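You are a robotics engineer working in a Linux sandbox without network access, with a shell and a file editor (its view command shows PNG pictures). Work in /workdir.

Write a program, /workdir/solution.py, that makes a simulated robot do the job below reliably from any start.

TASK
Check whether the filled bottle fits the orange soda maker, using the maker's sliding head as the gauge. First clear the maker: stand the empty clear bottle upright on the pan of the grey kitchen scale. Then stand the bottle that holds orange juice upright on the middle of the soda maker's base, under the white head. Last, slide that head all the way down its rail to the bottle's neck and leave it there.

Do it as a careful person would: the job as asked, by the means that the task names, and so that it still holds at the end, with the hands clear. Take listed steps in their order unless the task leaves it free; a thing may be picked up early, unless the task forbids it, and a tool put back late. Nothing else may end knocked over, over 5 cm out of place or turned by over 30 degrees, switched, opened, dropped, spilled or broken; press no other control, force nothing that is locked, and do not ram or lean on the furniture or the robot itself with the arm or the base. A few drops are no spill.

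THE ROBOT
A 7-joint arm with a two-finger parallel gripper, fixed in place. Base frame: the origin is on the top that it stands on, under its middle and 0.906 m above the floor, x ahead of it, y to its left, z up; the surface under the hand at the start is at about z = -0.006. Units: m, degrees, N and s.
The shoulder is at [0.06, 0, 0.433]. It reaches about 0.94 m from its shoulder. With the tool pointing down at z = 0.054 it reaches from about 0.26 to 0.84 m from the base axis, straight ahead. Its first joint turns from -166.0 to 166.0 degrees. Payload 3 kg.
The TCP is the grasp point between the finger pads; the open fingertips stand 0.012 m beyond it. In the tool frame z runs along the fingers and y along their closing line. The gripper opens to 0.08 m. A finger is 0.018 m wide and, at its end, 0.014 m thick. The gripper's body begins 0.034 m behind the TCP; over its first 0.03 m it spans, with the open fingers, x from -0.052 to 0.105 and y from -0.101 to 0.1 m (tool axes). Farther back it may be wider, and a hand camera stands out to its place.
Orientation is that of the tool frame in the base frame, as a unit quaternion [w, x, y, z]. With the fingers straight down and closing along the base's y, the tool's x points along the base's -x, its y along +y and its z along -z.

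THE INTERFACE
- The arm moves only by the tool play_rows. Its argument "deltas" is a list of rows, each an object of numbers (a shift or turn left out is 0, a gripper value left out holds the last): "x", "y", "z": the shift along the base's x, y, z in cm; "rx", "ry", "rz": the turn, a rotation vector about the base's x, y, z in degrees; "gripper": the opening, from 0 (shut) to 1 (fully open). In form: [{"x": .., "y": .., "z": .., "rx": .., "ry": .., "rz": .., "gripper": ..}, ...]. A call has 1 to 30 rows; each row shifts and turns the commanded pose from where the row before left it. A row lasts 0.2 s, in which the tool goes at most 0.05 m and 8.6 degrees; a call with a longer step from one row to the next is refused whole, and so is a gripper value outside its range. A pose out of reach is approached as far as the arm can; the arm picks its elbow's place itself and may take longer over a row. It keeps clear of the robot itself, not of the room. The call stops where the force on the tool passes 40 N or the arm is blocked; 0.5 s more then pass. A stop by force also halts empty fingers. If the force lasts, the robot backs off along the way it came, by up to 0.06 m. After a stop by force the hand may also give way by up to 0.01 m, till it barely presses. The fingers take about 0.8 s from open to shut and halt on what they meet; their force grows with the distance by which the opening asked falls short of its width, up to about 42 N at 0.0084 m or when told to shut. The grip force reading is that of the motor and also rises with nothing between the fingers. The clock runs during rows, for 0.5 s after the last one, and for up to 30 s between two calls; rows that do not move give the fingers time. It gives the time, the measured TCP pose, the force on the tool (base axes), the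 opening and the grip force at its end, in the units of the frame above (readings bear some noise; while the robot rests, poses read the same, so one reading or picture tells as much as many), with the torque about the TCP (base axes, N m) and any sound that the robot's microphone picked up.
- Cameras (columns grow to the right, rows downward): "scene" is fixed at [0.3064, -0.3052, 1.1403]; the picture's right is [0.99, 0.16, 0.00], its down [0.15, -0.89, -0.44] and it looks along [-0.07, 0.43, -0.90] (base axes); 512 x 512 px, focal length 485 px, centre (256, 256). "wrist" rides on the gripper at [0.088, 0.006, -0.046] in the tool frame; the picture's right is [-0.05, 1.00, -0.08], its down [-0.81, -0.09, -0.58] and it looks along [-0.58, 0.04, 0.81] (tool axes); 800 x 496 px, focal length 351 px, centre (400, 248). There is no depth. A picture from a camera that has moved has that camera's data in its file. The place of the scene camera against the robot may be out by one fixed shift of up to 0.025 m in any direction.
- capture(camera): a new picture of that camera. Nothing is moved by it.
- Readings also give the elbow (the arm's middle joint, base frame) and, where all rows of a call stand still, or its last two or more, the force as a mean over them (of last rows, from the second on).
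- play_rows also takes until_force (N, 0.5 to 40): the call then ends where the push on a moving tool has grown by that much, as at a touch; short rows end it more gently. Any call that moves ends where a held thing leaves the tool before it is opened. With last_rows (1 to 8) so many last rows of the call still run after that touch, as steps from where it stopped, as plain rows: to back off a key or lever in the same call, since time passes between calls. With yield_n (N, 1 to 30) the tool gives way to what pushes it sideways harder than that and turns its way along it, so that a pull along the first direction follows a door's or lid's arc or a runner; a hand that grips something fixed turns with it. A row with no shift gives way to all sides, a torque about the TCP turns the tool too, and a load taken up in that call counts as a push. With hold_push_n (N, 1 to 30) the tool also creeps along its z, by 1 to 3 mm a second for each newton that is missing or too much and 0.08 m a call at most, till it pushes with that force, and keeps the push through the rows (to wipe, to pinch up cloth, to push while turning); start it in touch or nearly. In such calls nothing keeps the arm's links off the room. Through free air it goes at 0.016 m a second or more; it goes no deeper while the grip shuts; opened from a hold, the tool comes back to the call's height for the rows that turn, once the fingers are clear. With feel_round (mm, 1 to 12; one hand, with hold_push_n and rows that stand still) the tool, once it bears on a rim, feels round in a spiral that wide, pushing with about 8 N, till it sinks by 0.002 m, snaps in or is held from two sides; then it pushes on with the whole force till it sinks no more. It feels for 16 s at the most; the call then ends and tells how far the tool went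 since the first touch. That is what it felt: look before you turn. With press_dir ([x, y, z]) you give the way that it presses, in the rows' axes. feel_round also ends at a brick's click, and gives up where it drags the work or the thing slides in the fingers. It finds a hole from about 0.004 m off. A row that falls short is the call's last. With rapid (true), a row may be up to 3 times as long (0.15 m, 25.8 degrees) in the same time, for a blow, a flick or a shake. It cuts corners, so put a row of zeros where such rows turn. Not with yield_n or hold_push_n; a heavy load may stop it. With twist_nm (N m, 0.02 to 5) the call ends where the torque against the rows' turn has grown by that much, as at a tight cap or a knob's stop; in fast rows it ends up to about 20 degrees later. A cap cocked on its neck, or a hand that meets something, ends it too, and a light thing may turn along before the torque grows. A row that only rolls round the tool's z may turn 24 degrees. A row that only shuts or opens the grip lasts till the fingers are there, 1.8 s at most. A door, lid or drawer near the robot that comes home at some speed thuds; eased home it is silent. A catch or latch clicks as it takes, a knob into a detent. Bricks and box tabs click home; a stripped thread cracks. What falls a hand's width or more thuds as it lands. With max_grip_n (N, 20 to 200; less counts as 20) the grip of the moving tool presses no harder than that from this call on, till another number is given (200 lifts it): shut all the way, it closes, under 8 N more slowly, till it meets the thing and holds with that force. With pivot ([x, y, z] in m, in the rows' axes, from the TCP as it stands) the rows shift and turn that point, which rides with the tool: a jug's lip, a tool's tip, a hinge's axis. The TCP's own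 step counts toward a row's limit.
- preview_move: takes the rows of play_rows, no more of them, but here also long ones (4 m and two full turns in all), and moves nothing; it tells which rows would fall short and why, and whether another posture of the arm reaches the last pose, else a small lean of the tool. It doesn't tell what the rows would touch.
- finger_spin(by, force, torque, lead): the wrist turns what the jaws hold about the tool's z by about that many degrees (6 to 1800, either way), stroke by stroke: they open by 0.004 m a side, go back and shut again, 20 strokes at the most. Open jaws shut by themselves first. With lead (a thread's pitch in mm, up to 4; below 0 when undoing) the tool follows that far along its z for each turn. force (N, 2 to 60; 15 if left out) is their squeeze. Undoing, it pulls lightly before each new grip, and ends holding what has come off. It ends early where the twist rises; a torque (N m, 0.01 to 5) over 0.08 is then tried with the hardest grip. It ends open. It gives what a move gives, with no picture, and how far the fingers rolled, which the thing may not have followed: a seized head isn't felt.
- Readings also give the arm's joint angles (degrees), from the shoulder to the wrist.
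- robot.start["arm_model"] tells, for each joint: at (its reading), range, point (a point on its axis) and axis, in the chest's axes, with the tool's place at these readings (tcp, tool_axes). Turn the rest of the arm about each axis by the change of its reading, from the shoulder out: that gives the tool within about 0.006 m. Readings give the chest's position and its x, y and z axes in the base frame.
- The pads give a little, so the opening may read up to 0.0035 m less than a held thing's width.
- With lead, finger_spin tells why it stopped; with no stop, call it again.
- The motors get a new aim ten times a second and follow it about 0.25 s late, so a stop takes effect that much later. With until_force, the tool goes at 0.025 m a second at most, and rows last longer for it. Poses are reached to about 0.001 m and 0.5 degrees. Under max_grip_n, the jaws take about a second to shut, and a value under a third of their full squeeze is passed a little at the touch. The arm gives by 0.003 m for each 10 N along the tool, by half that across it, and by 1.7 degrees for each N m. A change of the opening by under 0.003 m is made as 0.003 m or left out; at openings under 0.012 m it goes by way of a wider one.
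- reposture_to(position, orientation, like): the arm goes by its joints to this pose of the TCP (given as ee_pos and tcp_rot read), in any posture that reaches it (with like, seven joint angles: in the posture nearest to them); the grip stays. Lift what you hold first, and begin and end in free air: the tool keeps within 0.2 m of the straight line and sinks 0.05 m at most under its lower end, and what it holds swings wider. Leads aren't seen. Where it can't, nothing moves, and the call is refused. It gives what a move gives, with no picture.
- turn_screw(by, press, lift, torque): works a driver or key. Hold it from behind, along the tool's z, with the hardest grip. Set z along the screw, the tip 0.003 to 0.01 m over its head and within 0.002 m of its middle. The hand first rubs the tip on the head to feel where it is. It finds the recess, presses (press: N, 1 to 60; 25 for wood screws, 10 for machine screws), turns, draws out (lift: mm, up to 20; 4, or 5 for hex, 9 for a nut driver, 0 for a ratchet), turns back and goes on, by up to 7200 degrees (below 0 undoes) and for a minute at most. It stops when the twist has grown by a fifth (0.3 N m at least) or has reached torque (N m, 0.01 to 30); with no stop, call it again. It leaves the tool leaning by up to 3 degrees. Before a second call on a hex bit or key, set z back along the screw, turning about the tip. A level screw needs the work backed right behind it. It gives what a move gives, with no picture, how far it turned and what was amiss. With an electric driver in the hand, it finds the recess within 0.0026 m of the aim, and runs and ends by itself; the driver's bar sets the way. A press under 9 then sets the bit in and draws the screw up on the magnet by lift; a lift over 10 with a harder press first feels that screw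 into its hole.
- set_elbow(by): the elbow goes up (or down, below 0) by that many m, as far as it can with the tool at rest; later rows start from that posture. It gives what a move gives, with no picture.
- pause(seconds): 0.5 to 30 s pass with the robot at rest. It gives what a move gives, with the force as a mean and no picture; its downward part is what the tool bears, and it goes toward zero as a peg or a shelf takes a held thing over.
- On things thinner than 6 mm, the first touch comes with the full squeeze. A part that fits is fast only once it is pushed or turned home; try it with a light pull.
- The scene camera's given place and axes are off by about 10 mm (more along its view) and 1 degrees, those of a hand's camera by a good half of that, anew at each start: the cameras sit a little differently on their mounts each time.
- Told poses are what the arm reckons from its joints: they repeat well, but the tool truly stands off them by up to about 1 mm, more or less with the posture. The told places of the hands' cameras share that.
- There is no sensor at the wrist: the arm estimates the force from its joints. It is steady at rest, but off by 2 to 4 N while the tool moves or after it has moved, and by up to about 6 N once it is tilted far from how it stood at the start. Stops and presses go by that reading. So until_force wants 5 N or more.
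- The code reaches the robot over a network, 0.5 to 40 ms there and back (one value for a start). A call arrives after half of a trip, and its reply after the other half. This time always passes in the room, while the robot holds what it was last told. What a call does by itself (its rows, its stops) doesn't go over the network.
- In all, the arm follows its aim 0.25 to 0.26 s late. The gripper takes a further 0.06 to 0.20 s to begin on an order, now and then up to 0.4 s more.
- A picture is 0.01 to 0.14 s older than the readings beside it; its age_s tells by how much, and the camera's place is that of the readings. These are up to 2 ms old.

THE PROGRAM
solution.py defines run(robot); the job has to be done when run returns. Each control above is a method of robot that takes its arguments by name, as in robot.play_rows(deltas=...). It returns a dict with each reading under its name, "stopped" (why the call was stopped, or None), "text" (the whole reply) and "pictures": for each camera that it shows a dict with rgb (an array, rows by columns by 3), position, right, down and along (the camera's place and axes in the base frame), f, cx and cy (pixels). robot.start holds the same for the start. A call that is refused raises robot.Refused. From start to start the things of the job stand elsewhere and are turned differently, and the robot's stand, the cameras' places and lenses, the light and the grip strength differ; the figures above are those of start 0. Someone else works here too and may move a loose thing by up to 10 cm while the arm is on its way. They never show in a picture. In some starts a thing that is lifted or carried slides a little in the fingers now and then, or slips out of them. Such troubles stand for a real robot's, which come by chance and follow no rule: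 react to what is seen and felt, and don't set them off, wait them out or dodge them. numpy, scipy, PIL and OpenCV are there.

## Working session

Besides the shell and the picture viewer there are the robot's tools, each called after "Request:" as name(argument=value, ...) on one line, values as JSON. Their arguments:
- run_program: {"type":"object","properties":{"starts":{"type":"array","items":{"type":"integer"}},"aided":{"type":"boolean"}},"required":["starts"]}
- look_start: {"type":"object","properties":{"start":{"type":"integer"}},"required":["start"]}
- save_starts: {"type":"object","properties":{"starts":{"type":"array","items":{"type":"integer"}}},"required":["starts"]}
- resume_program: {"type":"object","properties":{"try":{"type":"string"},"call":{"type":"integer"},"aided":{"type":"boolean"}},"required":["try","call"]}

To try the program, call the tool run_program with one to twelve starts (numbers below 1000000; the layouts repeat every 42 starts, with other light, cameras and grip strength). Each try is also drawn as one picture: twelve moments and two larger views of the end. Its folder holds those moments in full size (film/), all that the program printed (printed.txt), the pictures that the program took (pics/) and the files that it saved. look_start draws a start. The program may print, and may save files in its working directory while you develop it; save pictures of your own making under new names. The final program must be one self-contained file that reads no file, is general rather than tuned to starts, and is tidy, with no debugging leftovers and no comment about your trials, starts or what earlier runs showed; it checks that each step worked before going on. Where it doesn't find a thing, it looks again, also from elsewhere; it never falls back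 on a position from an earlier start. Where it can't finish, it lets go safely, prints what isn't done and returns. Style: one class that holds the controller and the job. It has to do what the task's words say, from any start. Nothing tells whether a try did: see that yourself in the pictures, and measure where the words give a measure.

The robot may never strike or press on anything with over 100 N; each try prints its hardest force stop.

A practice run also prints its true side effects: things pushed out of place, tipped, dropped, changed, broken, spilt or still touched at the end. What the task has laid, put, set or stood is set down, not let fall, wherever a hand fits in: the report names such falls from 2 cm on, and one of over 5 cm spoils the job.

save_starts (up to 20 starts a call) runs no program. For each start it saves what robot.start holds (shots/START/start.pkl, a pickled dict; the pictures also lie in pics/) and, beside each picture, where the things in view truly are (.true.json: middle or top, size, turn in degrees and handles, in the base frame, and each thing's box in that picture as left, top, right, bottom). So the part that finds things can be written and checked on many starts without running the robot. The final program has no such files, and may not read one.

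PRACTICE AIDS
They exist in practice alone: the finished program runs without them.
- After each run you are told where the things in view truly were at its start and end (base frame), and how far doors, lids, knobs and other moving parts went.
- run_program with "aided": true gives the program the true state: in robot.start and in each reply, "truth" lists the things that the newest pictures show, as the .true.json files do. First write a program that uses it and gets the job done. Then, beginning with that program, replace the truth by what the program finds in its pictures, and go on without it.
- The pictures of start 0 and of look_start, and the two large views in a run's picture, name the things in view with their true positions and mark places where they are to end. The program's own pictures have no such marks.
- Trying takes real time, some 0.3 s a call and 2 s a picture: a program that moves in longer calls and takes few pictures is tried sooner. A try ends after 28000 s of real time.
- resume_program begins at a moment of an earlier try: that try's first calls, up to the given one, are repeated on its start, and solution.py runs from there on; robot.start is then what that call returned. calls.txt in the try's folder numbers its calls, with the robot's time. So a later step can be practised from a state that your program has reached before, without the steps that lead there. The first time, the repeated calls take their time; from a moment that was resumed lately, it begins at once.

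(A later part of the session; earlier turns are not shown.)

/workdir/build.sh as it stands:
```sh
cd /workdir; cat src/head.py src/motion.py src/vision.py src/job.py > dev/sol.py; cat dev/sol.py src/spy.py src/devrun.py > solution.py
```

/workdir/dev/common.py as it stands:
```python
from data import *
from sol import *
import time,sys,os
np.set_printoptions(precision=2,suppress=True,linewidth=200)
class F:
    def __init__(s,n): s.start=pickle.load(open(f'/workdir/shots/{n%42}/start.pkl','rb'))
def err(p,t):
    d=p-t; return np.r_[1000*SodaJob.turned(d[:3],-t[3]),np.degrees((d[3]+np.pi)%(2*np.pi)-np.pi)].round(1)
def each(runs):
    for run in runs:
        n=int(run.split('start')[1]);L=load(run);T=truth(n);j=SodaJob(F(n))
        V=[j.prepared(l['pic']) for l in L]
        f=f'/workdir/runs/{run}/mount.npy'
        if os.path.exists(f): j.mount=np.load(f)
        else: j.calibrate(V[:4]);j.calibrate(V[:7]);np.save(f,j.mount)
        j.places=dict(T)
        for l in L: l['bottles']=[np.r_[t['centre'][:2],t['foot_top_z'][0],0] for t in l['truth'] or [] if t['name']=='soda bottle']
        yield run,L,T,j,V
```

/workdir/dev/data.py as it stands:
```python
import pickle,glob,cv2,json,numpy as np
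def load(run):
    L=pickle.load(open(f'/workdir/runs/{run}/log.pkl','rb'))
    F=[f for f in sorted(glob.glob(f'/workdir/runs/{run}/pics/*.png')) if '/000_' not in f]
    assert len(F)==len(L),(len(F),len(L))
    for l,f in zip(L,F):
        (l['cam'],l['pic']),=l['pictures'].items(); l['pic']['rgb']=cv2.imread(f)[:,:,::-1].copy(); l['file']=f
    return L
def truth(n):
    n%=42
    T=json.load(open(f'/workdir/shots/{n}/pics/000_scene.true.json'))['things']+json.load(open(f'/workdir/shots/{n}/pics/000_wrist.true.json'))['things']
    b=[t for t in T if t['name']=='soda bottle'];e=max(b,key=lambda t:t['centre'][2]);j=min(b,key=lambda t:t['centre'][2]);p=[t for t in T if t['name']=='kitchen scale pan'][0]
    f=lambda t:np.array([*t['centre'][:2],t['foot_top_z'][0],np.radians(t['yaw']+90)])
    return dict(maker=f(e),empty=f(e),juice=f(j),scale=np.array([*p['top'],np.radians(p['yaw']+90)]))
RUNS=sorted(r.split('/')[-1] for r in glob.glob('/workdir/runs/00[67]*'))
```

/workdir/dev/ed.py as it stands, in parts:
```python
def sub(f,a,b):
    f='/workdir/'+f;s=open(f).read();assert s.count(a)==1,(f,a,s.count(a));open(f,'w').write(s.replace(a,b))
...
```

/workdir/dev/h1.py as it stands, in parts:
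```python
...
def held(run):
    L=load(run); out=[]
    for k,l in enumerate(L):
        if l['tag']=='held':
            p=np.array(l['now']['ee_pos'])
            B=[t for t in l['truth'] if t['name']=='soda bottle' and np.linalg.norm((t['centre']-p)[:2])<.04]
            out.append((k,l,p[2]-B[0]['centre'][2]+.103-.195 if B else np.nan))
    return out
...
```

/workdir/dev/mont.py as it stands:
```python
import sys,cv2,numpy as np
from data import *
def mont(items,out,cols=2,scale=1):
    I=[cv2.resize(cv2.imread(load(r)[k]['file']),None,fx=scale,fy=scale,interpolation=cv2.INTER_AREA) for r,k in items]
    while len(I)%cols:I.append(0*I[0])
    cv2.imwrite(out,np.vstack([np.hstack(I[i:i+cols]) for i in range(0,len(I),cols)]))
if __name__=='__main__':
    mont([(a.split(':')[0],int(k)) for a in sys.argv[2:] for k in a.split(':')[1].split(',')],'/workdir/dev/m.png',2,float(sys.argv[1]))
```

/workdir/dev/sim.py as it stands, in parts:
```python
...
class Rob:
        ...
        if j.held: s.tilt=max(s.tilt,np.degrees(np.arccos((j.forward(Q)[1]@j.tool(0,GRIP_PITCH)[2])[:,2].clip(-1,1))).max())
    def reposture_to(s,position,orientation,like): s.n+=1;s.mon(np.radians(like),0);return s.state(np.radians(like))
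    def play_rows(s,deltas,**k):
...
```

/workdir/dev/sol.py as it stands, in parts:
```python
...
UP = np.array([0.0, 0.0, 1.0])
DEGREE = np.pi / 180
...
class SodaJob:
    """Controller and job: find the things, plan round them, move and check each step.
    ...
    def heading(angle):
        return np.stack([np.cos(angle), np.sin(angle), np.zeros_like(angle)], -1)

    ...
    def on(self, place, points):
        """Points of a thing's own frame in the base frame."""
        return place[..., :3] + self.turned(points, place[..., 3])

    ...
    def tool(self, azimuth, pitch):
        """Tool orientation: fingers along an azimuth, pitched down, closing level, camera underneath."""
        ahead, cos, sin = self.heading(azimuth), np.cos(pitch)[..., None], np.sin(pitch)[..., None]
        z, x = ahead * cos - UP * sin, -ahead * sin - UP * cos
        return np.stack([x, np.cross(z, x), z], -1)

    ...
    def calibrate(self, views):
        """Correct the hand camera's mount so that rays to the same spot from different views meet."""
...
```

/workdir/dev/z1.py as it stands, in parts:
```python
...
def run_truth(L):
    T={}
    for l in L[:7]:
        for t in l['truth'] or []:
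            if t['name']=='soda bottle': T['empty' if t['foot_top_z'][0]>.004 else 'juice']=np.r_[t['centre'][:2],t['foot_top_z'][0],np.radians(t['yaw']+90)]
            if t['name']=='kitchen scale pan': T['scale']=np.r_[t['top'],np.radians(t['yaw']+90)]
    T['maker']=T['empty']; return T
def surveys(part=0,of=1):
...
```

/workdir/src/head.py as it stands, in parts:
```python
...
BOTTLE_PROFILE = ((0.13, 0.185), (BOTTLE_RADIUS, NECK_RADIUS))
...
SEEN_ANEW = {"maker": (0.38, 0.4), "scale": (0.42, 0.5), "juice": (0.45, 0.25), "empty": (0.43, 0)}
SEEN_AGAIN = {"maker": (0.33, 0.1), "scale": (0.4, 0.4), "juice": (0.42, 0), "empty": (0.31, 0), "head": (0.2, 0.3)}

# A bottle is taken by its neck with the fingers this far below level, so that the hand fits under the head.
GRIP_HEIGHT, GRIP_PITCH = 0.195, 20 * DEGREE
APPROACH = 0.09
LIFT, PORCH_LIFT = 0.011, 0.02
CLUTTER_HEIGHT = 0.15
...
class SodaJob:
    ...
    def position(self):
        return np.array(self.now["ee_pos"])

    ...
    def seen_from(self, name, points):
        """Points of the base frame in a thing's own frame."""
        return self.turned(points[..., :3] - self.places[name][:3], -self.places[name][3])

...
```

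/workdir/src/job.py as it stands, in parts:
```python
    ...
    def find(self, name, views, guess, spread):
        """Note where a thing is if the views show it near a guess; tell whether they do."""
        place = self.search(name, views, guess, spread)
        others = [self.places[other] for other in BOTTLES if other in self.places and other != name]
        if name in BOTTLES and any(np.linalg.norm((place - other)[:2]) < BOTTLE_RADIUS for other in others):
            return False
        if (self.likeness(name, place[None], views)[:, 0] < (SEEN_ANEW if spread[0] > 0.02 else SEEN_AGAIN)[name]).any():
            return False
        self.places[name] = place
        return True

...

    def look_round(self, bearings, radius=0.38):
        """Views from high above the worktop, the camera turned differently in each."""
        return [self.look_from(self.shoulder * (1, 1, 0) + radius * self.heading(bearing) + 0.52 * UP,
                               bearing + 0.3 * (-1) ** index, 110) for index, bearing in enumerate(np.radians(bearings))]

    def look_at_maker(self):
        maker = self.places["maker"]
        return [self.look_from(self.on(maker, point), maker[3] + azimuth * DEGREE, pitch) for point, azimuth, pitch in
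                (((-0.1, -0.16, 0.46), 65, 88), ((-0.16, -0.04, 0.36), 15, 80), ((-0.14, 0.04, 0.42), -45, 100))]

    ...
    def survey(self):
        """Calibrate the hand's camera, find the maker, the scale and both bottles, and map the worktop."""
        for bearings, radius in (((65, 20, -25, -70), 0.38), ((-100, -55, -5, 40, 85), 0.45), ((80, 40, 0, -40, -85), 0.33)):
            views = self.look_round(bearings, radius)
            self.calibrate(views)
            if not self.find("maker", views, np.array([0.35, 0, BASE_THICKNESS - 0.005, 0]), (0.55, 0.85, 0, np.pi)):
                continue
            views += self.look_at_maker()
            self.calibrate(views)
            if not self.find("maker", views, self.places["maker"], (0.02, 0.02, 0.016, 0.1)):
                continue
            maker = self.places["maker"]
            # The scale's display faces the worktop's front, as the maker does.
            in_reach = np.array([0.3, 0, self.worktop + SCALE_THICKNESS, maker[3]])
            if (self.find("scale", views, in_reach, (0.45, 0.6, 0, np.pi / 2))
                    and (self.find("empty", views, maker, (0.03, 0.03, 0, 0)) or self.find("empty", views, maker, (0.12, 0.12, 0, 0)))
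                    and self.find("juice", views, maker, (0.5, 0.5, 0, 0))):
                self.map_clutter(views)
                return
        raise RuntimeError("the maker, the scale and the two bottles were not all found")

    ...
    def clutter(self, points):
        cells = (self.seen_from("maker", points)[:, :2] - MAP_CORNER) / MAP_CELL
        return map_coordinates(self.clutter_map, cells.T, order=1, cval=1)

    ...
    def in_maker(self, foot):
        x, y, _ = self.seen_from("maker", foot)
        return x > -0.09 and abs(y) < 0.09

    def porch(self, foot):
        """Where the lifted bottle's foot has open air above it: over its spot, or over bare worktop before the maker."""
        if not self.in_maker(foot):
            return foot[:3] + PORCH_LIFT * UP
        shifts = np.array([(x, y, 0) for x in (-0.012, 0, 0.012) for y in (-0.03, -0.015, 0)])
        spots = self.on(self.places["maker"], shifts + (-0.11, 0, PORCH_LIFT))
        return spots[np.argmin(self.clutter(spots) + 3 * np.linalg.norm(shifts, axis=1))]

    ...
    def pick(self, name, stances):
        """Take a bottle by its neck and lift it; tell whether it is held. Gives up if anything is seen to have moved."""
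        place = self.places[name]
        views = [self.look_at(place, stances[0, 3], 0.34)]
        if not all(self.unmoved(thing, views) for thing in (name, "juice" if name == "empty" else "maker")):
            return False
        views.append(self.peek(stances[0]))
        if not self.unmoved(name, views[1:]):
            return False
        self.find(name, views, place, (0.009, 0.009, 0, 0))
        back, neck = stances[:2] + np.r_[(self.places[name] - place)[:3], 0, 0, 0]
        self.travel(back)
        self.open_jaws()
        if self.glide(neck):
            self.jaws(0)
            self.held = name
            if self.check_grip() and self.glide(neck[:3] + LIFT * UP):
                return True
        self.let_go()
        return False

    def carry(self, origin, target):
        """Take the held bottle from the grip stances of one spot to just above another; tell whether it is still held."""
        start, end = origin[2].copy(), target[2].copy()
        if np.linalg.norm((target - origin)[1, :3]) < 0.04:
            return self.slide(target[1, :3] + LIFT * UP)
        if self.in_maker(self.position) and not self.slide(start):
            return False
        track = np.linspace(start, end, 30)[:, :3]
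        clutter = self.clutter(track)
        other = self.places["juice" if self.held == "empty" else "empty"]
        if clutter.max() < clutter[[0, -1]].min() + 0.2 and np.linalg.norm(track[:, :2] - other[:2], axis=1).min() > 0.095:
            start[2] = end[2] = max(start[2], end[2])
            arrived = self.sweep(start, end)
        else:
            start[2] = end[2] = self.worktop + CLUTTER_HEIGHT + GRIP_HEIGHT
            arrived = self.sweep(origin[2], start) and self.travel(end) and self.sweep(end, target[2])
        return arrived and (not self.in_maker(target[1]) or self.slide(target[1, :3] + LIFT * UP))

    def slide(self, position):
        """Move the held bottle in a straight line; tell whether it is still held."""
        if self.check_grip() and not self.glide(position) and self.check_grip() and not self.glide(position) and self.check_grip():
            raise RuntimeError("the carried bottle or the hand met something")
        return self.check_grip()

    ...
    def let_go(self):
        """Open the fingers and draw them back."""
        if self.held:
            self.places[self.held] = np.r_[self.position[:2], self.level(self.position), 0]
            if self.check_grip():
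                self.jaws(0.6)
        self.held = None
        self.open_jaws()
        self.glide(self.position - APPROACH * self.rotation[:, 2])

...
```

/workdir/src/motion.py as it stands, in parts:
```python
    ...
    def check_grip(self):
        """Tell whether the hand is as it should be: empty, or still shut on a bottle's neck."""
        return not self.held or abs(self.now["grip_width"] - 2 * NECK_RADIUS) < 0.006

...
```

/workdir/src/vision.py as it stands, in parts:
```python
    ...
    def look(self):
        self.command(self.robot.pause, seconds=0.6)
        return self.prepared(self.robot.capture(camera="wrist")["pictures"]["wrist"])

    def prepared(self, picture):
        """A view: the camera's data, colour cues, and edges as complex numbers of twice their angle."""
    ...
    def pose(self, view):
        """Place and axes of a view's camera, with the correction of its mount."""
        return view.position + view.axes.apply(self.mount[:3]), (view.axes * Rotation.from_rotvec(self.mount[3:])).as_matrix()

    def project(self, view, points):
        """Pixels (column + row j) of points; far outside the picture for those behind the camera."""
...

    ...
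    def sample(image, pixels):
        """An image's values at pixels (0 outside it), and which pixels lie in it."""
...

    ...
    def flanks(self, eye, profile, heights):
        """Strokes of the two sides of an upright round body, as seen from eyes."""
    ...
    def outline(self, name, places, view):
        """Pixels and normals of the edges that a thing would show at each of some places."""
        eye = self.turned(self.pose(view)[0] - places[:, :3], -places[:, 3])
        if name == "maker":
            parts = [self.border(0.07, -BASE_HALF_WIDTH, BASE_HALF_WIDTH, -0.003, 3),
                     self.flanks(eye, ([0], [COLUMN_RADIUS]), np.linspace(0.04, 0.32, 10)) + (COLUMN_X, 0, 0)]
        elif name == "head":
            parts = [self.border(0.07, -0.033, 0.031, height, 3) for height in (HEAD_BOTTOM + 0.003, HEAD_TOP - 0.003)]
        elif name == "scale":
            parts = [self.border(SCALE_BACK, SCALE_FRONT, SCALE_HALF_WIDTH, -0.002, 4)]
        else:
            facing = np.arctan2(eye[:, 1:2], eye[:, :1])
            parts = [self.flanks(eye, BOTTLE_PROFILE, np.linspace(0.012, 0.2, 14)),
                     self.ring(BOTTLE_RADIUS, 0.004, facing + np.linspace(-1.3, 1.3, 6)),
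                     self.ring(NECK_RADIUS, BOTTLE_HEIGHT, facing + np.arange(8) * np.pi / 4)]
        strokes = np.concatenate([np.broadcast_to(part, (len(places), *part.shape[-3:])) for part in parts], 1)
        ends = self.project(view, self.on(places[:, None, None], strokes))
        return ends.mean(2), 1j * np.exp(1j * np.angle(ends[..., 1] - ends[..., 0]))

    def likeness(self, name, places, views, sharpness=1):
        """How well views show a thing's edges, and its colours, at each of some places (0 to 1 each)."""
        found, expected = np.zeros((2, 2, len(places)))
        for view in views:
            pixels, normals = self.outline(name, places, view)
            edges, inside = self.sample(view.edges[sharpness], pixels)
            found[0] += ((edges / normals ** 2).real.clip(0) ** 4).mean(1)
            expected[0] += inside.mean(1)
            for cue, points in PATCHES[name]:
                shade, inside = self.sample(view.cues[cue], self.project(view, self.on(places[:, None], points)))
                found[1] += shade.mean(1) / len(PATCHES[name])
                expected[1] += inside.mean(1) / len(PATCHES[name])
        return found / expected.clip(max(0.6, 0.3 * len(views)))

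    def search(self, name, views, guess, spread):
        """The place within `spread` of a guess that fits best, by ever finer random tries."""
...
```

```bash
cd /workdir/dev; cat > z3.py <<'E'
from z1 import *
run='019_start52';L=load(run);j=SodaJob(F(52));j.prepared(L[0]['pic']);j.mount=np.load(f'/workdir/runs/{run}/mount.npy');T=run_truth(L);j.places=dict(T)
j.level=lambda p:p[:,2]
for k in range(24,31):
    v=[j.prepared(L[k]['pic'])]; s=''
    for dz in (0,.003,.006):
        p=j.search('empty',v,np.array([.288,-.16,T['scale'][2]+dz,0]),(.012,.012,0,0)); s+=' %.2f/%.2f'%(j.likeness('empty',p[None],v)[0,0],j.likeness('empty',p[None],v,0)[0,0])
    print(k,L[k]['tag'],s)
E
python z3.py; python mont.py 0.7 019_start52:25,27; grep -h "SEARCH empty" ../runs/01[3-9]*/trace.txt | python -c "
import sys,re,numpy as np
R=[]
for l in sys.stdin:
    m=re.search(r'empty (\d+) (\S+) \[.*?\] \[(.*?)\] err \[(.*)\]',l)
    if m: R.append((int(m[1]),float(m[2]),float(m[3].split()[0]),np.hypot(*np.array(m[4].split(),float)[:2])))
R=np.array(R)
for nm,s in (('near',R[:,1]<.02),('wide',R[:,1]>.02)):
    print(nm,'true',(s&(R[:,3]<8)).sum(),np.sort(R[s&(R[:,3]<8),2])[:40],'false',np.sort(R[s&(R[:,3]>=8),2])[-12:])
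"
```

```text
24 clear_maker/peek  0.41/0.40 0.40/0.41 0.37/0.41
25 clear_maker/inspect_scale/look_at  0.27/0.20 0.28/0.20 0.25/0.19
26 clear_maker/inspect_scale/seek/look_at  0.26/0.30 0.27/0.29 0.27/0.27
27 clear_maker/inspect_scale/seek/look_at  0.17/0.18 0.19/0.18 0.21/0.18
28 clear_maker/inspect_scale/seek/look_at  0.25/0.30 0.26/0.29 0.26/0.28
29 clear_maker/inspect_scale/seek/look_at  0.21/0.21 0.18/0.17 0.18/0.18
30 clear_maker/inspect_scale/seek/look_at  0.23/0.27 0.22/0.25 0.24/0.24
near true 352 [0.16 0.18 0.21 0.22 0.24 0.24 0.24 0.24 0.25 0.25 0.27 0.28 0.29 0.29
 0.29 0.3  0.3  0.3  0.31 0.31 0.31 0.32 0.32 0.32 0.32 0.32 0.33 0.33
 0.33 0.33 0.33 0.33 0.34 0.34 0.34 0.34 0.34 0.35 0.35 0.35] false [0.15 0.17 0.18 0.18 0.18 0.18 0.19 0.19 0.2  0.21 0.21 0.25]
wide true 60 [0.21 0.22 0.23 0.23 0.24 0.25 0.53 0.6  0.61 0.65 0.66 0.66 0.67 0.67
 0.67 0.68 0.68 0.69 0.69 0.7  0.7  0.71 0.71 0.71 0.71 0.71 0.71 0.71
 0.72 0.72 0.72 0.73 0.73 0.73 0.73 0.73 0.73 0.74 0.74 0.74] false [0.31 0.32 0.32 0.32 0.32 0.32 0.33 0.33 0.34 0.34 0.35 0.36]
```

View /workdir/dev/m.png

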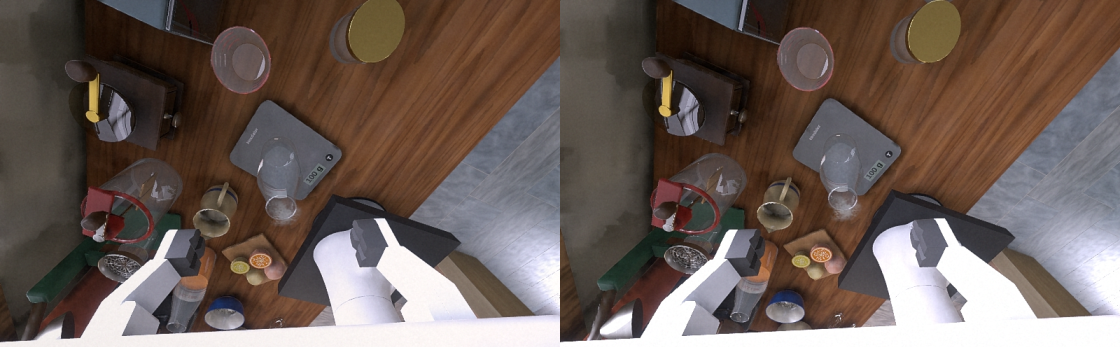

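```bash
cd /workdir/dev; cat > z4.py <<'E'
from z1 import *
import sol
O={o[0]:o for o in pickle.load(open('/tmp/z0.pkl','rb'))+pickle.load(open('/tmp/z1.pkl','rb'))}
ls=sol.least_squares; last=[0]
def spy(*a,**k):
    last[0]=ls(*a,**k); return last[0]
sol.least_squares=spy
for i,(run,L,T,j,V) in enumerate(surveys(int(sys.argv[1]),2)):
    if abs(O[run][1]['maker'][2])<2.8 and i%5: continue
    j.places=dict(T); j.calibrate(V); r=last[0]; C=np.linalg.inv(r.jac.T@r.jac)*np.median(abs(r.fun))**2*2.2
    f=max(j.likeness('empty',j.search('empty',[v],T['scale'],(.012,.012,0,0))[None],[v])[0,0] for v in V)
    print(run,'z %.1f'%O[run][1]['scale'][2],'n',len(r.fun),'res %.2f'%np.median(abs(r.fun)),'mount',j.mount*1e3,'sd',np.sqrt(np.diag(C))[:3]*1e3,'f',V[0].focal,'false on pan %.2f'%f,flush=True)
E
(OMP_NUM_THREADS=1 python z4.py 0 & OMP_NUM_THREADS=1 python z4.py 1; wait)
```

```text
019_start58 z 3.4 n 552 res 0.17 mount [  6.58   1.54   7.39   7.59 -10.2    4.9 ] sd [0.07 0.22 0.27] f 314.2 false on pan 0.14
019_start59 z 2.9 n 612 res 0.29 mount [-4.56  1.41 -6.65  5.89 -8.99 -5.49] sd [0.25 0.84 0.4 ] f 345.4 false on pan 0.06
019_start54 z 5.3 n 560 res 0.27 mount [ -2.42  -0.35  -1.6   -1.95 -16.12   1.44] sd [0.4  0.59 0.58] f 291.3 false on pan 0.10
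019_start53 z -6.6 n 930 res 0.19 mount [-3.66  1.9  -3.29 10.26 -0.6  -2.26] sd [0.2  2.08 5.63] f 334.5 false on pan 0.05
019_start52 z 2.2 n 353 res 0.26 mount [  2.06   5.94 -10.57   3.34   2.34  -1.01] sd [0.56 0.9  0.79] f 291.2 false on pan 0.16
018_start51 z 2.2 n 345 res 0.24 mount [ -3.34  -0.43 -13.01   4.53  -5.15   6.34] sd [0.19 0.45 0.56] f 335.3 false on pan 0.14
018_start22 z 1.0 n 444 res 0.17 mount [-2.88 -5.54 -9.09  2.12  2.58  5.25] sd [0.23 0.65 0.79] f 324.0 false on pan 0.10
018_start26 z -3.0 n 542 res 0.26 mount [-0.92 -2.36  1.93 -8.44 -2.65  8.  ] sd [0.38 0.43 0.55] f 301.0 false on pan 0.11
017_start42 z 0.5 n 223 res 0.24 mount [ 0.53 -4.16  1.25 13.18  4.05  8.86] sd [0.33 0.84 0.76] f 316.7 false on pan 0.23
016_start28 z -1.1 n 602 res 0.18 mount [2.34 1.06 0.05 0.55 1.46 0.12] sd [0.16 0.5  0.34] f 318.7 false on pan 0.18
014_start9 z 0.8 n 435 res 0.21 mount [-5.61 -3.6  -7.59  5.35 -8.27 -4.28] sd [0.25 1.01 0.55] f 328.4 false on pan 0.11
015_start1010 z 2.1 n 611 res 0.21 mount [ -2.44   1.95 -10.59   7.31  -1.98  -5.22] sd [0.24 0.63 0.5 ] f 317.6 false on pan 0.12
013_start8 z 2.5 n 261 res 0.28 mount [-7.8   1.46 10.42 -2.36  6.66 -0.34] sd [0.43 1.13 1.02] f 304.2 false on pan 0.14
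013_start7 z 1.4 n 826 res 0.19 mount [ 1.07 -6.07  3.66 -4.4  -0.52  5.75] sd [0.15 0.34 0.25] f 326.7 false on pan 0.12
013_start11 z -2.8 n 1042 res 0.21 mount [ 5.33 -0.57 -1.67  0.98 -6.61 -0.32] sd [0.3  1.36 5.39] f 359.0 false on pan 0.07
012_start1 z -0.4 n 492 res 0.17 mount [ 2.57 -2.68 -1.23  6.08 -2.63 -2.4 ] sd [0.13 0.34 0.3 ] f 317.8 false on pan 0.25
012_start0 z -0.7 n 372 res 0.20 mount [ 0.57 -2.72 -3.31 -0.82  7.72  3.73] sd [0.22 0.96 0.43] f 350.6 false on pan 0.27
```

```bash
cd /workdir/dev; cat > z5.py <<'E'
from z1 import *
O={o[0]:o for o in pickle.load(open('/tmp/z0.pkl','rb'))+pickle.load(open('/tmp/z1.pkl','rb'))}
for i,(run,L,T,j,V) in enumerate(surveys(int(sys.argv[1]),2)):
    if abs(O[run][1]['scale'][2])<2.2 and i%7: continue
    sift = cv2.SIFT_create(3000, contrastThreshold=0.015, enable_precise_upscale=True)
    ft = [(k,view, *sift.detectAndCompute(cv2.cvtColor(view.rgb, cv2.COLOR_RGB2GRAY), None)) for k,view in enumerate(V)]
    pairs=[]
    for (a,one, spots, looks), (b,other, os_, ol) in combinations(ft, 2):
        px=[(complex(*spots[x.queryIdx].pt), complex(*os_[x.trainIdx].pt)) for x,y in cv2.BFMatcher().knnMatch(looks, ol, k=2) if x.distance < 0.75 * y.distance]
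        pairs.append((one,other,np.reshape(px,(-1,2)),a,b))
    def misses(m):
        j.mount=m[:6]; parts=[0.3*m[:6]/np.repeat([.005,.01],3)]
        for one,other,px,a,b in pairs:
            u=(px-one.centre); u=u*(1+m[6]+m[7]*abs(u/one.focal)**2)+one.centre
            rays=np.stack([j.rays(one,u[:,0]),j.rays(other,u[:,1])]); n=np.cross(j.pose(one)[0]-j.pose(other)[0],rays)
            parts.append(one.focal*(n[0]*rays[1]).sum(1)/np.sqrt((n**2).sum((0,2))))
        return np.concatenate(parts)
    m=np.r_[j.mount,0,0]; r0=misses(m); kept=abs(r0)<2
    r=least_squares(lambda m:misses(m)[kept],m,loss='cauchy',f_scale=.4,x_scale=.005)
    cnt=np.split(kept[6:],np.cumsum([len(p[2]) for p in pairs])[:-1])
    print(run,'z %.1f'%O[run][1]['scale'][2],'res %.2f %.2f'%(np.median(abs(r0[kept])),np.median(abs(r.fun))),'d',(r.x-m)[[0,1,2,6,7]]*1e3,' '.join('%d%d:%d'%(p[3],p[4],c.sum()) for p,c in zip(pairs,cnt) if c.sum()>12),flush=True)
E
(OMP_NUM_THREADS=1 python z5.py 0 & OMP_NUM_THREADS=1 python z5.py 1; wait)
```

```text
019_start58 z 3.4 res 0.17 0.16 d [ 0.01 -0.01 -0.04 -0.18  0.2 ] 01:39 02:16 04:37 05:25 06:29 12:119 13:31 14:46 16:75 23:53 26:36
019_start59 z 2.9 res 0.29 0.28 d [-0.04  0.29  0.55  1.58 -0.28] 01:85 02:26 04:13 06:20 12:62 13:15 14:29 15:26 16:58 23:47 24:85 25:15 26:58 36:13 46:14 56:16
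019_start54 z 5.3 res 0.27 0.25 d [ 0.15 -1.15 -1.93 -3.97 -1.46] 01:41 02:31 03:15 04:34 05:20 06:40 12:91 13:25 14:42 16:60 23:62 24:14 26:35 46:13
019_start53 z -6.6 res 0.19 0.19 d [0.04 0.19 1.02 2.12 1.04] 01:144 02:45 06:79 12:101 16:210 23:17 26:146 34:55 35:62
019_start52 z 2.2 res 0.26 0.26 d [ 0.88 -0.49  1.06  0.26  0.83] 01:28 04:23 06:15 12:78 14:42 16:44 23:31 26:25
018_start51 z 2.2 res 0.22 0.22 d [-0.    0.21 -0.44 -0.59 -0.1 ] 01:31 02:14 05:15 06:19 12:89 14:42 16:31 23:27 26:19
018_start26 z -3.0 res 0.25 0.26 d [-0.11  1.14 -2.96 -6.52  0.97] 01:50 02:25 04:18 05:31 06:26 12:83 13:33 14:38 16:56 23:63 26:32 46:13
017_start47 z 0.2 res 0.22 0.22 d [0.1  0.42 0.56 2.32 0.06] 01:58 02:24 04:48 05:13 06:25 12:87 13:15 14:23 16:41 23:24 46:13 56:15
017_start48 z 2.8 res 0.24 0.20 d [-1.52 -1.39  2.59  5.1   0.02] 01:42 02:15 04:53 06:14 12:54 13:13 14:48 16:21 23:27
017_start45 z -3.0 res 0.29 0.29 d [ 0.03 -0.51  0.31 -0.36  1.79] 01:24 04:30 05:22 06:33 12:56 14:32 16:33 23:39 26:16 46:16
015_start27 z 2.9 res 0.18 0.18 d [-0.21 -0.43  0.06 -0.04 -0.03] 01:57 02:24 04:39 05:24 06:24 12:86 13:40 14:50 16:63 23:60 26:41 36:14
015_start24 z 3.3 res 0.17 0.16 d [ 0.15  0.   -0.39 -1.3  -0.18] 01:49 02:23 04:23 05:13 06:33 12:87 14:46 16:83 23:22 26:59
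015_start21 z -3.0 res 0.13 0.13 d [ 1.07  1.63  0.05  2.82 -0.46] 01:59 02:30 04:19 06:29 12:69 16:47 23:25 26:17 46:13
015_start1021 z -1.5 res 0.21 0.21 d [-0.09  0.    0.5   1.3   0.38] 05:24 12:55 13:28 14:18 16:44 23:50 26:22
015_start113 z -1.0 res 0.16 0.15 d [ 0.07  0.08 -0.67 -2.25  0.75] 01:64 02:41 04:50 05:21 06:35 12:103 13:26 14:50 16:67 23:39 26:41
014_start10 z -3.0 res 0.21 0.20 d [ 0.02 -0.54  1.    3.08 -1.57] 01:60 02:37 04:14 05:13 06:47 12:75 13:19 14:28 16:64 23:38 26:41
013_start8 z 2.5 res 0.27 0.28 d [-0.42  0.02 -0.37 -1.54 -0.36] 01:19 04:24 12:75 13:19 16:32 23:42
013_start4 z 1.9 res 0.25 0.26 d [-0.36 -1.06  2.45  5.69 -0.39] 01:26 02:21 04:29 05:17 06:24 12:85 14:47 16:39 23:30 24:13 26:24 46:17
013_start3 z 0.1 res 0.16 0.15 d [-0.21  0.23 -0.66 -2.25  0.61] 01:56 02:28 04:42 05:20 06:32 12:139 13:30 14:46 16:69 23:64 26:39 46:16
013_start11 z -2.8 res 0.21 0.20 d [ 0.08 -0.46 -0.71 -4.96 -1.11] 01:167 02:79 06:102 12:141 16:189 23:23 26:167 34:56 35:44 36:15
```

```bash
cd /workdir/dev; cat > z6.py <<'E'
from common import *
rng=np.random.default_rng(0)
j=SodaJob(F(0))
C=np.array([[-0.05,1,-0.08],[-0.81,-0.09,-0.58],[-0.58,0.04,0.81]]).T
def view(p,az,pitch):
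    R=j.tool(np.float64(az),np.radians(pitch)); return SimpleNamespace(position=p+R@[.088,.006,-.046],axes=Rotation.from_matrix(R@C),focal=320,centre=400+248j)
def ring(b,r,d,pitch): b=np.radians(b); return view(j.shoulder*(1,1,0)+r*j.heading(b)+.52*UP,b+d,pitch)
base=[ring(b,.38,.3*(-1)**i,110) for i,b in enumerate((65,20,-25,-70))]
def mk(m): return [view(j.on(m,p),m[3]+a*DEGREE,t) for p,a,t in (((-0.1,-0.16,0.46),65,88),((-0.14,0.04,0.42),-45,100))]
def trial(V):
    P=rng.uniform((.15,-.5,0),(.6,.5,.05),(90,3)); j.mount=np.zeros(6)
    px=[j.project(v,P)+rng.normal(0,.4,90)+1j*rng.normal(0,.4,90) for v in V]; ins=[(p.real>0)&(p.real<800)&(p.imag>0)&(p.imag<380) for p in px]
    W=[SimpleNamespace(**{**vars(v),'position':v.position+rng.normal(0,.0005,3),'axes':v.axes*Rotation.from_rotvec(rng.normal(0,.001,3))}) for v in V]
    t=rng.normal(0,1,6)*np.repeat([.005,.01],3)
    def misses(m):
        j.mount=m; parts=[.3*(m-t)/np.repeat([.005,.01],3)]
        for a,b in combinations(range(len(V)),2):
            k=ins[a]&ins[b]; rays=np.stack([j.rays(W[a],px[a][k]),j.rays(W[b],px[b][k])]); n=np.cross(j.pose(W[a])[0]-j.pose(W[b])[0],rays)
            if np.linalg.norm(V[a].position-V[b].position)<.45: parts.append(320*(n[0]*rays[1]).sum(1)/np.sqrt((n**2).sum((0,2))))
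        return np.concatenate(parts)
    m=least_squares(misses,np.zeros(6),x_scale=.005,max_nfev=3).x
    return V[1].axes.apply(m[:3])[2]*1e3
for name,X in dict(none=[],one140=[ring(0,.33,0,140)],one150=[ring(0,.3,0,150)],one70=[ring(0,.25,0,70)],two140=[ring(20,.33,0,140),ring(-20,.33,0,140)],two150=[ring(25,.33,0,150),ring(-25,.33,0,150)],twoAz=[ring(20,.36,1,140),ring(-20,.36,-1,140)],twoAz150=[ring(20,.36,1,150),ring(-20,.36,-1,150)],oneAz150=[ring(-20,.36,-1,150)]).items():
    print(name,[round(float(np.std([trial(base+X+M) for _ in range(60)])),1) for M in ([],mk(np.array([.485,.374,.01,-.14])))],flush=True)
E
python z6.py; cat sim.py | head -70; cat simall.sh
```

```text
none [5.4, 2.6]
one140 [2.0, 1.8]
one150 [1.5, 1.4]
one70 [1.7, 1.4]
two140 [1.3, 1.1]
two150 [1.3, 0.8]
twoAz [1.9, 1.3]
twoAz150 [1.2, 1.0]
oneAz150 [2.9, 1.9]
"""kinematic offline run of the job with perception replaced by truth"""
from common import *
class Rob:
    class Refused(Exception):pass
    def __init__(s,n): s.start=pickle.load(open(f'/workdir/shots/{n}/start.pkl','rb'));s.w=.08;s.n=0;s.rep=[]
    def state(s,q):
        j=s.j;t,R,_,_=j.forward(q[None]);return {'ee_pos':t[0],'tcp_rot':np.roll(Rotation.from_matrix(R[0]).as_quat(),1),'joint angles':np.degrees(q),'grip_width':s.w,'force':[0,0,0],'stopped':None}
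    def mon(s,q,rows):
        j=s.j;Q=np.linspace(j.joints,q,15);lo,hi=j.arm['range'].T;s.lim=min(s.lim,np.minimum(np.degrees(Q)-lo,hi-np.degrees(Q)).min())
        B=j.obstacles(());names=['col','plate','pole']+(['air'] if len(B)==4 else['mcol','head','noz','wall','mixer','bowl','lever','far'][:len(B)-3])
        for b in BOTTLES:
            if b in j.places and b!=j.held and not(rows and np.linalg.norm(j.forward(Q)[0][:,:2]-j.places[b][:2],axis=1).min()<.01): B=B+j.bottle_blocks(j.places[b]);names+=[b,b]
        if os.environ.get('V'):
            f=sys._getframe(2);c=[]
            while f.f_code.co_name!='work': c.append(f.f_code.co_name[:6]);f=f.f_back
            G=j.gaps(Q,B,j.held).min(0);st=j.stances(q[None])[0];tl=np.degrees(np.arccos((j.forward(Q)[1]@j.tool(0,GRIP_PITCH)[2])[:,2].clip(-1,1))).max()*bool(j.held)
            if (G.min()<.005 and s.w>0) or tl>18 or os.environ['V']=='2': print('   ','/'.join(c[::-1]),j.seen_from('maker',st) if 'maker' in j.places else '',np.degrees(q).round().astype(int),f'tilt {tl:.0f}',' '.join(f'{n} {1000*g:.0f}' for n,g in zip(names,G) if g<.015))
        for n,g in zip(names,j.gaps(Q,B,j.held).min(0)):
            if not(s.w==0 and n in('head','noz')): s.g[n]=min(s.g.get(n,1),g)
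        if j.held: s.tilt=max(s.tilt,np.degrees(np.arccos((j.forward(Q)[1]@j.tool(0,GRIP_PITCH)[2])[:,2].clip(-1,1))).max())
    def reposture_to(s,position,orientation,like): s.n+=1;s.mon(np.radians(like),0);return s.state(np.radians(like))
    def play_rows(s,deltas,**k):
        j=s.j
        if 'gripper' in deltas[0]:
            s.w=.08*deltas[0]['gripper']
            if s.w==0 and j.stances(j.joints[None])[0][4]<1:s.w=.043
            if j.held and s.w>.045: j.T[j.held]=j.places[j.held].copy()
            return s.state(j.joints)
        st=j.stances(j.joints[None])[0];st[:3]+=sum(np.array([d.get(a,0) for a in 'xyz']) for d in deltas)/100
        if j.held: st[2]=max(st[2],j.level(st[:3])+GRIP_HEIGHT)
        if s.w==0: st[2]=max(st[2],j.places['maker'][2]+.256)
        q=j.postures(st[None])[0][0];s.mon(q,1);return s.state(q)
class J(SodaJob):
    def look(s): return 1
    def calibrate(s,v): pass
    def find(s,name,*a): s.places[name]=s.T[name].copy();return True
    def map_clutter(s,v): s.clutter_map=np.zeros(MAP_SHAPE);s.clutter_map[:,:140]=1;s.clutter_map[:105]=1
    def grip_stances(s,foot,b):
        r=super().grip_stances(foot,b);s.robot.rep.append(f"{np.degrees(s.wrapped(r[0,3]-s.places['maker'][3])):.0f}/{np.degrees(r[0,5]):.0f}/{s.strain(s.postures(r)[0],s.obstacles(b),False).mean():.0f}");return r
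def one(n,move=None):
    r=Rob(n);j=J(r);r.j=j;j.T=truth(n);j.T['head']=j.T['maker']-(0,0,.075,0);r.g={};r.tilt=0;r.lim=99;t=time.time()
    if move: move(j)
    import io,contextlib
    o=io.StringIO()
    with contextlib.redirect_stdout(o):
        try: j.work()
        except RuntimeError as e:
            import traceback;print('FAIL',e,'/'.join(f.name for f in traceback.extract_tb(e.__traceback__)[2:]))
    print(n,f'{time.time()-t:.0f}s legs {r.n} tilt {r.tilt:.0f} lim {r.lim:.0f}',' '.join(r.rep),'|',' '.join(f'{k} {1000*g:.0f}' for k,g in r.g.items() if g<.018),o.getvalue().strip().replace('Done: the juice bottle fits the soda maker.',''),flush=True)
if __name__=='__main__':
    for n in map(int,sys.argv[1:]): one(n)
sh /workdir/build.sh; cd /workdir/dev; export OMP_NUM_THREADS=1 OPENBLAS_NUM_THREADS=1; (python sim.py $(seq 0 14) > o1.txt 2>&1 & python sim.py $(seq 15 29) > o2.txt 2>&1; wait); cat o1.txt o2.txt
```

```bash
cd /workdir/dev; cat > /tmp/e.py <<'E'
import sys; sys.path.insert(0,'/workdir/dev')
from ed import *
sub('src/job.py','''    def look_round(self, bearings, radius=0.38):''','''    def look_round(self, bearings, radius, swivel, pitch):''')
sub('src/job.py','''bearing + 0.3 * (-1) ** index, 110)''','''bearing + swivel * (-1) ** index, pitch)''')
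sub('src/job.py','''            views = self.look_round(bearings, radius)
            self.calibrate(views)
''','''            views = self.look_round(bearings, radius, 0.3, 110)
            # Only views with the hand leaning far over tell how high the camera sits on it.
            leaning = self.look_round((-20, 20), 0.36, -1, 145)
            self.calibrate(views + leaning)
''')
sub('src/job.py','''            views += self.look_at_maker()
            self.calibrate(views)
''','''            views += self.look_at_maker()
            self.calibrate(views + leaning)
''')
sub('src/job.py','''        if (self.likeness(name, place[None], views)[:, 0] < (SEEN_ANEW if spread[0] > 0.02 else SEEN_AGAIN)[name]).any():
            return False
''','''        least = (SEEN_ANEW if spread[0] > 0.02 else SEEN_AGAIN)[name]
        if name == "empty" and abs(self.seen_from("scale", place)).max() < 0.05:
            least = SEEN_ON_PAN
        if (self.likeness(name, place[None], views)[:, 0] < least).any():
            return False
''')
sub('src/head.py','''"head": (0.2, 0.3)}
''','''"head": (0.2, 0.3)}
# The clear bottle shows only faintly on the grey pan, but nothing there resembles it.
SEEN_ON_PAN = (0.22, 0)
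''')
sub('src/job.py','''for x in (-0.012, 0, 0.012) for y in (-0.03, -0.015, 0)])
        spots = self.on(self.places["maker"], shifts + (-0.11, 0, PORCH_LIFT))''','''for x in (-0.008, 0) for y in (-0.03, -0.015, 0)])
        spots = self.on(self.places["maker"], shifts + (-0.114, 0, PORCH_LIFT))''')
sub('src/job.py','''            self.held = name
            if self.check_grip() and''','''            self.held, self.as_gripped = name, self.shoulders()
            if self.check_grip() and''')
sub('src/head.py','''        self.held = None
''','''        self.held = None
        self.as_gripped = None
''')
sub('src/job.py','''    def carry(self, origin, target):
        """Take the held bottle from the grip stances of one spot to just above another; tell whether it is still held."""
''','''    def wants_new_grip(self):
        """Tell whether the bottle has slid down in the fingers and there is bare worktop under it to stand it on."""
        slides = [np.correlate(now, before, "same").argmax() for now, before in zip(self.shoulders(), self.as_gripped)]
        return SLIDES[slides].mean() > 0.006 and self.clutter(self.position[None])[0] < 0.25

    def carry(self, origin, target):
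        """Take the held bottle from the grip stances of one spot to just above another; tell whether it got there."""
''')
sub('src/job.py','''        if self.in_maker(self.position) and not self.slide(start):
            return False
''','''        if not self.slide(start) or self.wants_new_grip():
            return False
''')
sub('src/job.py','''        return arrived and (not self.in_maker(target[1]) or self.slide(target[1, :3] + LIFT * UP))
''','''        if arrived and self.in_maker(target[1]):
            return not self.wants_new_grip() and self.slide(target[1, :3] + LIFT * UP)
        return arrived
''')
sub('src/head.py','''APPROACH = 0.09
''','''SLIDES = np.linspace(-0.03, 0.03, 121)
APPROACH = 0.09
''')
sub('src/vision.py','''    def likeness(self,''','''    def shoulders(self):
        """For both of the held bottle's shoulders, how well the edges in a new view fit each slide in the fingers."""
        view, upright = self.look(), self.rotation @ self.tool(0, GRIP_PITCH).T
        depths = np.outer(GRIP_HEIGHT + SLIDES, UP)
        eye = (self.pose(view)[0] - self.position) @ upright + depths
        strokes = self.flanks(eye, BOTTLE_PROFILE, np.linspace(0.137, 0.175, 40)) - depths[:, None, None]
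        pixels, normals = self.traced(view, self.position + strokes @ upright.T)
        fits = self.edge_fits(view.edges[1], pixels, normals)[0].reshape(len(SLIDES), 2, -1).mean(2)
        return (fits - fits.mean(0)).T

    def likeness(self,''')
sub('src/vision.py','''        ends = self.project(view, self.on(places[:, None, None], strokes))
        return ends.mean(2), 1j * np.exp(1j * np.angle(ends[..., 1] - ends[..., 0]))
''','''        return self.traced(view, self.on(places[:, None, None], strokes))

    def traced(self, view, strokes):
        """Pixels and normals of strokes in a view."""
        ends = self.project(view, strokes)
        return ends.mean(2), 1j * np.exp(1j * np.angle(ends[..., 1] - ends[..., 0]))

    def edge_fits(self, edges, pixels, normals):
        """How well the edges at some pixels agree with their normals (0 to 1), and which pixels lie in the picture."""
        found, inside = self.sample(edges, pixels)
        return (found / normals ** 2).real.clip(0) ** 4, inside
''')
sub('src/vision.py','''            pixels, normals = self.outline(name, places, view)
            edges, inside = self.sample(view.edges[sharpness], pixels)
            found[0] += ((edges / normals ** 2).real.clip(0) ** 4).mean(1)
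''','''            fits, inside = self.edge_fits(view.edges[sharpness], *self.outline(name, places, view))
            found[0] += fits.mean(1)
''')
sub('dev/sim.py','''    def calibrate(s,v): pass
''','''    def calibrate(s,v): pass
    def shoulders(s): return np.eye(121)[:2]
''')
sub('src/devrun.py','''    def grip_stances(''','''    def shoulders(self):
        r = super().shoulders()
        if self.held:
            T = [self.position[2] - t['centre'][2] + .103 - .195 for t in self.robot.newest if t['name'] == 'soda bottle' and np.linalg.norm((t['centre'] - self.position)[:2]) < .04]
            print('   SLIDE', self.held, 1e3 * SLIDES[[np.correlate(a, b, 'same').argmax() for a, b in zip(r, self.as_gripped)]], 'true abs', np.round(T, 4) * 1e3, 'clutter', self.clutter(self.position[None]))
        return r
    def grip_stances(''')
E
python /tmp/e.py; sh ../build.sh; cat > h7.py <<'E'
from common import *
E=[]
for run,m,G in pickle.load(open('/tmp/held.pkl','rb')):
    j=SodaJob(F(int(run.split('start')[1])));j.mount=m; j.prepared(load(run)[0]['pic'])
    for g in G:
        W=[]
        for k,tag,now,pic,s in g:
            if now['ee_pos'][2]>.25: break
            j.now=now; j.look=lambda:j.prepared(pic); W.append((k,s,j.shoulders()))
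        for a in W[:2]:
            for b in W:
                if b[0]>a[0]:
                    r,c=(a,b) if b[1]>a[1]-.003 else (b,a)
                    E.append(((c[1]-r[1])*1e3,1e3*SLIDES[[np.correlate(x,y,'same').argmax() for x,y in zip(c[2],r[2])]].mean()))
E=np.array(E);print(np.sort(E[E[:,0]<4,1])[-8:],np.sort(E[E[:,0]>9,1])[:8])
E
python h7.py; sh simall.sh | cut -c1-150; V=2 python sim.py 0 | head -12
```

```text
[1.75 1.75 2.   2.   2.25 2.25 2.5  3.25] [5.25 5.25 6.5  6.75 7.5  7.5  7.75 8.5 ]
0 3s legs 69 tilt 11 lim 2 11/-30/2 5/0/0 -10/0/0 11/-30/2 -131/0/0 -10/0/0 11/-30/2 | head 9 bowl 16 lever 2 
1 2s legs 55 tilt 10 lim 2 11/-45/2 -125/15/0 -20/0/0 11/-45/2 | head 9 bowl 14 lever 2 
2 2s legs 55 tilt 9 lim 2 6/-15/2 -141/0/0 -27/0/0 6/-15/2 | head 9 bowl 16 lever 6 
3 2s legs 54 tilt 9 lim 2 9/-30/2 -137/0/0 -37/0/0 9/-30/2 | head 9 lever 7 far 14 
4 2s legs 64 tilt 9 lim 2 6/-15/2 2/0/0 -27/0/0 6/-15/2 -139/0/0 -27/0/0 6/-15/2 | head 9 bowl 17 lever 10 
5 2s legs 52 tilt 11 lim 2 15/-45/2 -107/0/0 -21/0/0 15/-45/2 | head 8 bowl 17 lever 2 
6 2s legs 62 tilt 7 lim 2 5/-15/2 -19/0/0 -22/0/0 5/-15/2 -134/0/0 -22/0/0 5/-15/2 | head 9 bowl 15 lever 7 far 17 
7 2s legs 56 tilt 9 lim 2 9/-45/2 -109/0/0 -30/0/0 9/-45/2 | head 9 bowl 15 lever 3 
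8 2s legs 54 tilt 9 lim 2 -1/0/2 -114/0/0 -47/0/0 -1/0/2 | pole 14 head 10 bowl 17 
9 2s legs 56 tilt 13 lim 2 9/-45/2 -120/0/0 -21/0/0 9/-45/2 | head 9 bowl 14 lever 4 
10 3s legs 62 tilt 10 lim 2 2/-30/2 14/0/0 -21/0/0 2/-30/2 -122/0/0 -21/0/0 2/-30/2 | head 10 bowl 17 lever 14 
11 3s legs 67 tilt 13 lim 2 22/-30/3 12/-15/0 5/-15/0 22/-30/3 -90/0/0 5/-15/0 22/-30/3 | head 6 lever 2 
12 2s legs 63 tilt 9 lim 2 -1/-15/2 1/0/1 -39/0/0 -1/-15/2 -135/0/0 -39/0/0 -1/-15/2 | head 10 bowl 16 lever 17 far 14 
13 2s legs 57 tilt 11 lim 2 2/-15/2 -101/0/0 -42/0/0 2/-15/2 | head 10 bowl 15 lever 10 
14 3s legs 65 tilt 9 lim 2 11/-30/2 16/-15/0 -10/0/0 11/-30/2 -137/0/0 -10/0/0 11/-30/2 | head 9 bowl 14 lever 2 juice 18 
15 2s legs 57 tilt 9 lim 2 3/-15/2 -138/0/0 -38/0/0 3/-15/2 | head 10 bowl 9 lever 14 
16 2s legs 62 tilt 10 lim 2 2/0/2 -25/0/0 -35/0/0 2/0/2 -120/0/0 -35/0/0 2/0/2 | head 10 bowl 17 
17 2s legs 60 tilt 10 lim 2 1/0/2 -37/0/0 -39/0/0 1/0/2 -128/0/0 -39/0/0 1/0/2 | head 10 bowl 17 lever 9 far 17 
18 2s legs 57 tilt 10 lim 2 11/-15/2 -121/15/0 -28/0/0 11/-15/2 | head 9 lever 2 
19 2s legs 67 tilt 14 lim 2 12/-30/2 2/0/0 -13/0/0 12/-30/2 -118/0/0 -13/0/0 12/-30/2 | head 8 bowl 17 lever 4 
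20 4s legs 66 tilt 14 lim 2 22/-45/3 20/-15/0 13/-15/0 22/-45/3 -97/0/0 13/-15/0 22/-45/3 | head 6 bowl 10 lever -2 
21 2s legs 52 tilt 11 lim 2 14/-30/2 -106/0/0 -5/-15/0 14/-30/2 | head 8 lever 6 
22 3s legs 64 tilt 8 lim 2 0/-15/2 -26/0/0 -31/0/0 0/-15/2 -105/0/0 -31/0/0 0/-15/2 | head 10 bowl 17 lever 12 
23 2s legs 65 tilt 10 lim 2 2/0/2 0/0/1 -42/0/0 2/0/2 -128/0/0 -42/0/0 2/0/2 | head 10 bowl 17 lever 15 far 17 
24 2s legs 65 tilt 12 lim 2 6/-15/2 8/0/0 -26/0/0 6/-15/2 -130/0/0 -26/0/0 6/-15/2 | head 9 bowl 16 lever -3 
25 2s legs 53 tilt 10 lim 2 6/-15/2 -146/0/0 -24/0/0 6/-15/2 | head 9 bowl 16 lever -32 
26 2s legs 62 tilt 12 lim 2 0/-15/2 13/0/0 -31/0/0 0/-15/2 -124/0/0 -31/0/0 0/-15/2 | head 10 bowl 17 lever 17 
27 2s legs 56 tilt 8 lim 2 1/-15/2 -124/0/0 -39/0/0 1/-15/2 | head 10 bowl 17 
28 2s legs 64 tilt 11 lim 2 4/-15/2 -8/0/0 -26/0/0 4/-15/2 -134/0/0 -26/0/0 4/-15/2 | head 9 bowl 13 lever 7 far 17 
29 2s legs 63 tilt 9 lim 2 2/-30/2 32/-15/3 -29/0/0 2/-30/2 -121/0/0 -29/0/0 2/-30/2 | head 10 bowl -3 lever 15 
0 3s legs 69 tilt 11 lim 2 11/-30/2 5/0/0 -10/0/0 11/-30/2 -131/0/0 -10/0/0 11/-30/2 | head 9 bowl 16 lever 2 attemp/survey/look_r/look_f/hover/travel/follow/repost/comman  [ 68 -19   0 124  -5  95 -14] tilt 0 
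    attemp/survey/look_r/look_f/hover/travel/follow/repost/comman  [ 17 -19   0 124   5  95  14] tilt 0 
    attemp/survey/look_r/look_f/hover/travel/follow/repost/comman  [-22 -19   0 124  -5  95 -14] tilt 0 
    attemp/survey/look_r/look_f/hover/travel/follow/repost/comman  [-73 -19   0 124   5  95  14] tilt 0 
    attemp/survey/look_r/look_f/hover/travel/follow/repost/comman  [-40 -11   0 122  33 113  38] tilt 0 
    attemp/survey/look_r/look_f/hover/travel/follow/repost/comman  [-22 -16  -1 118  15 126  15] tilt 0 
    attemp/survey/look_r/look_f/hover/travel/follow/repost/comman  [  9 -13   0 120  -9 120 -11] tilt 0 
    attemp/survey/look_r/look_f/hover/travel/follow/repost/comman  [ 40 -11   0 122 -33 113 -38] tilt 0 
    attemp/survey/look_a/look_f/hover/travel/follow/repost/comman [-0.1  -0.16  0.46] [ 37 -33   0 145   1  66 -21] tilt 0 
    attemp/survey/look_a/look_f/hover/travel/follow/repost/comman [-0.16 -0.04  0.36] [ 56 -16   0 148 -11  42  57] tilt 0 
    attemp/survey/look_a/look_f/hover/travel/follow/repost/comman [-0.14  0.04  0.42] [ 53  -6   0 126  11  57 100] tilt 0 
    attemp/clear_/transf/pick/look_a/look_f/hover/travel/follow/repost/comman [-0.28 -0.06  0.32] [ 65 -19   0 154  12  50  59] tilt 0 
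```

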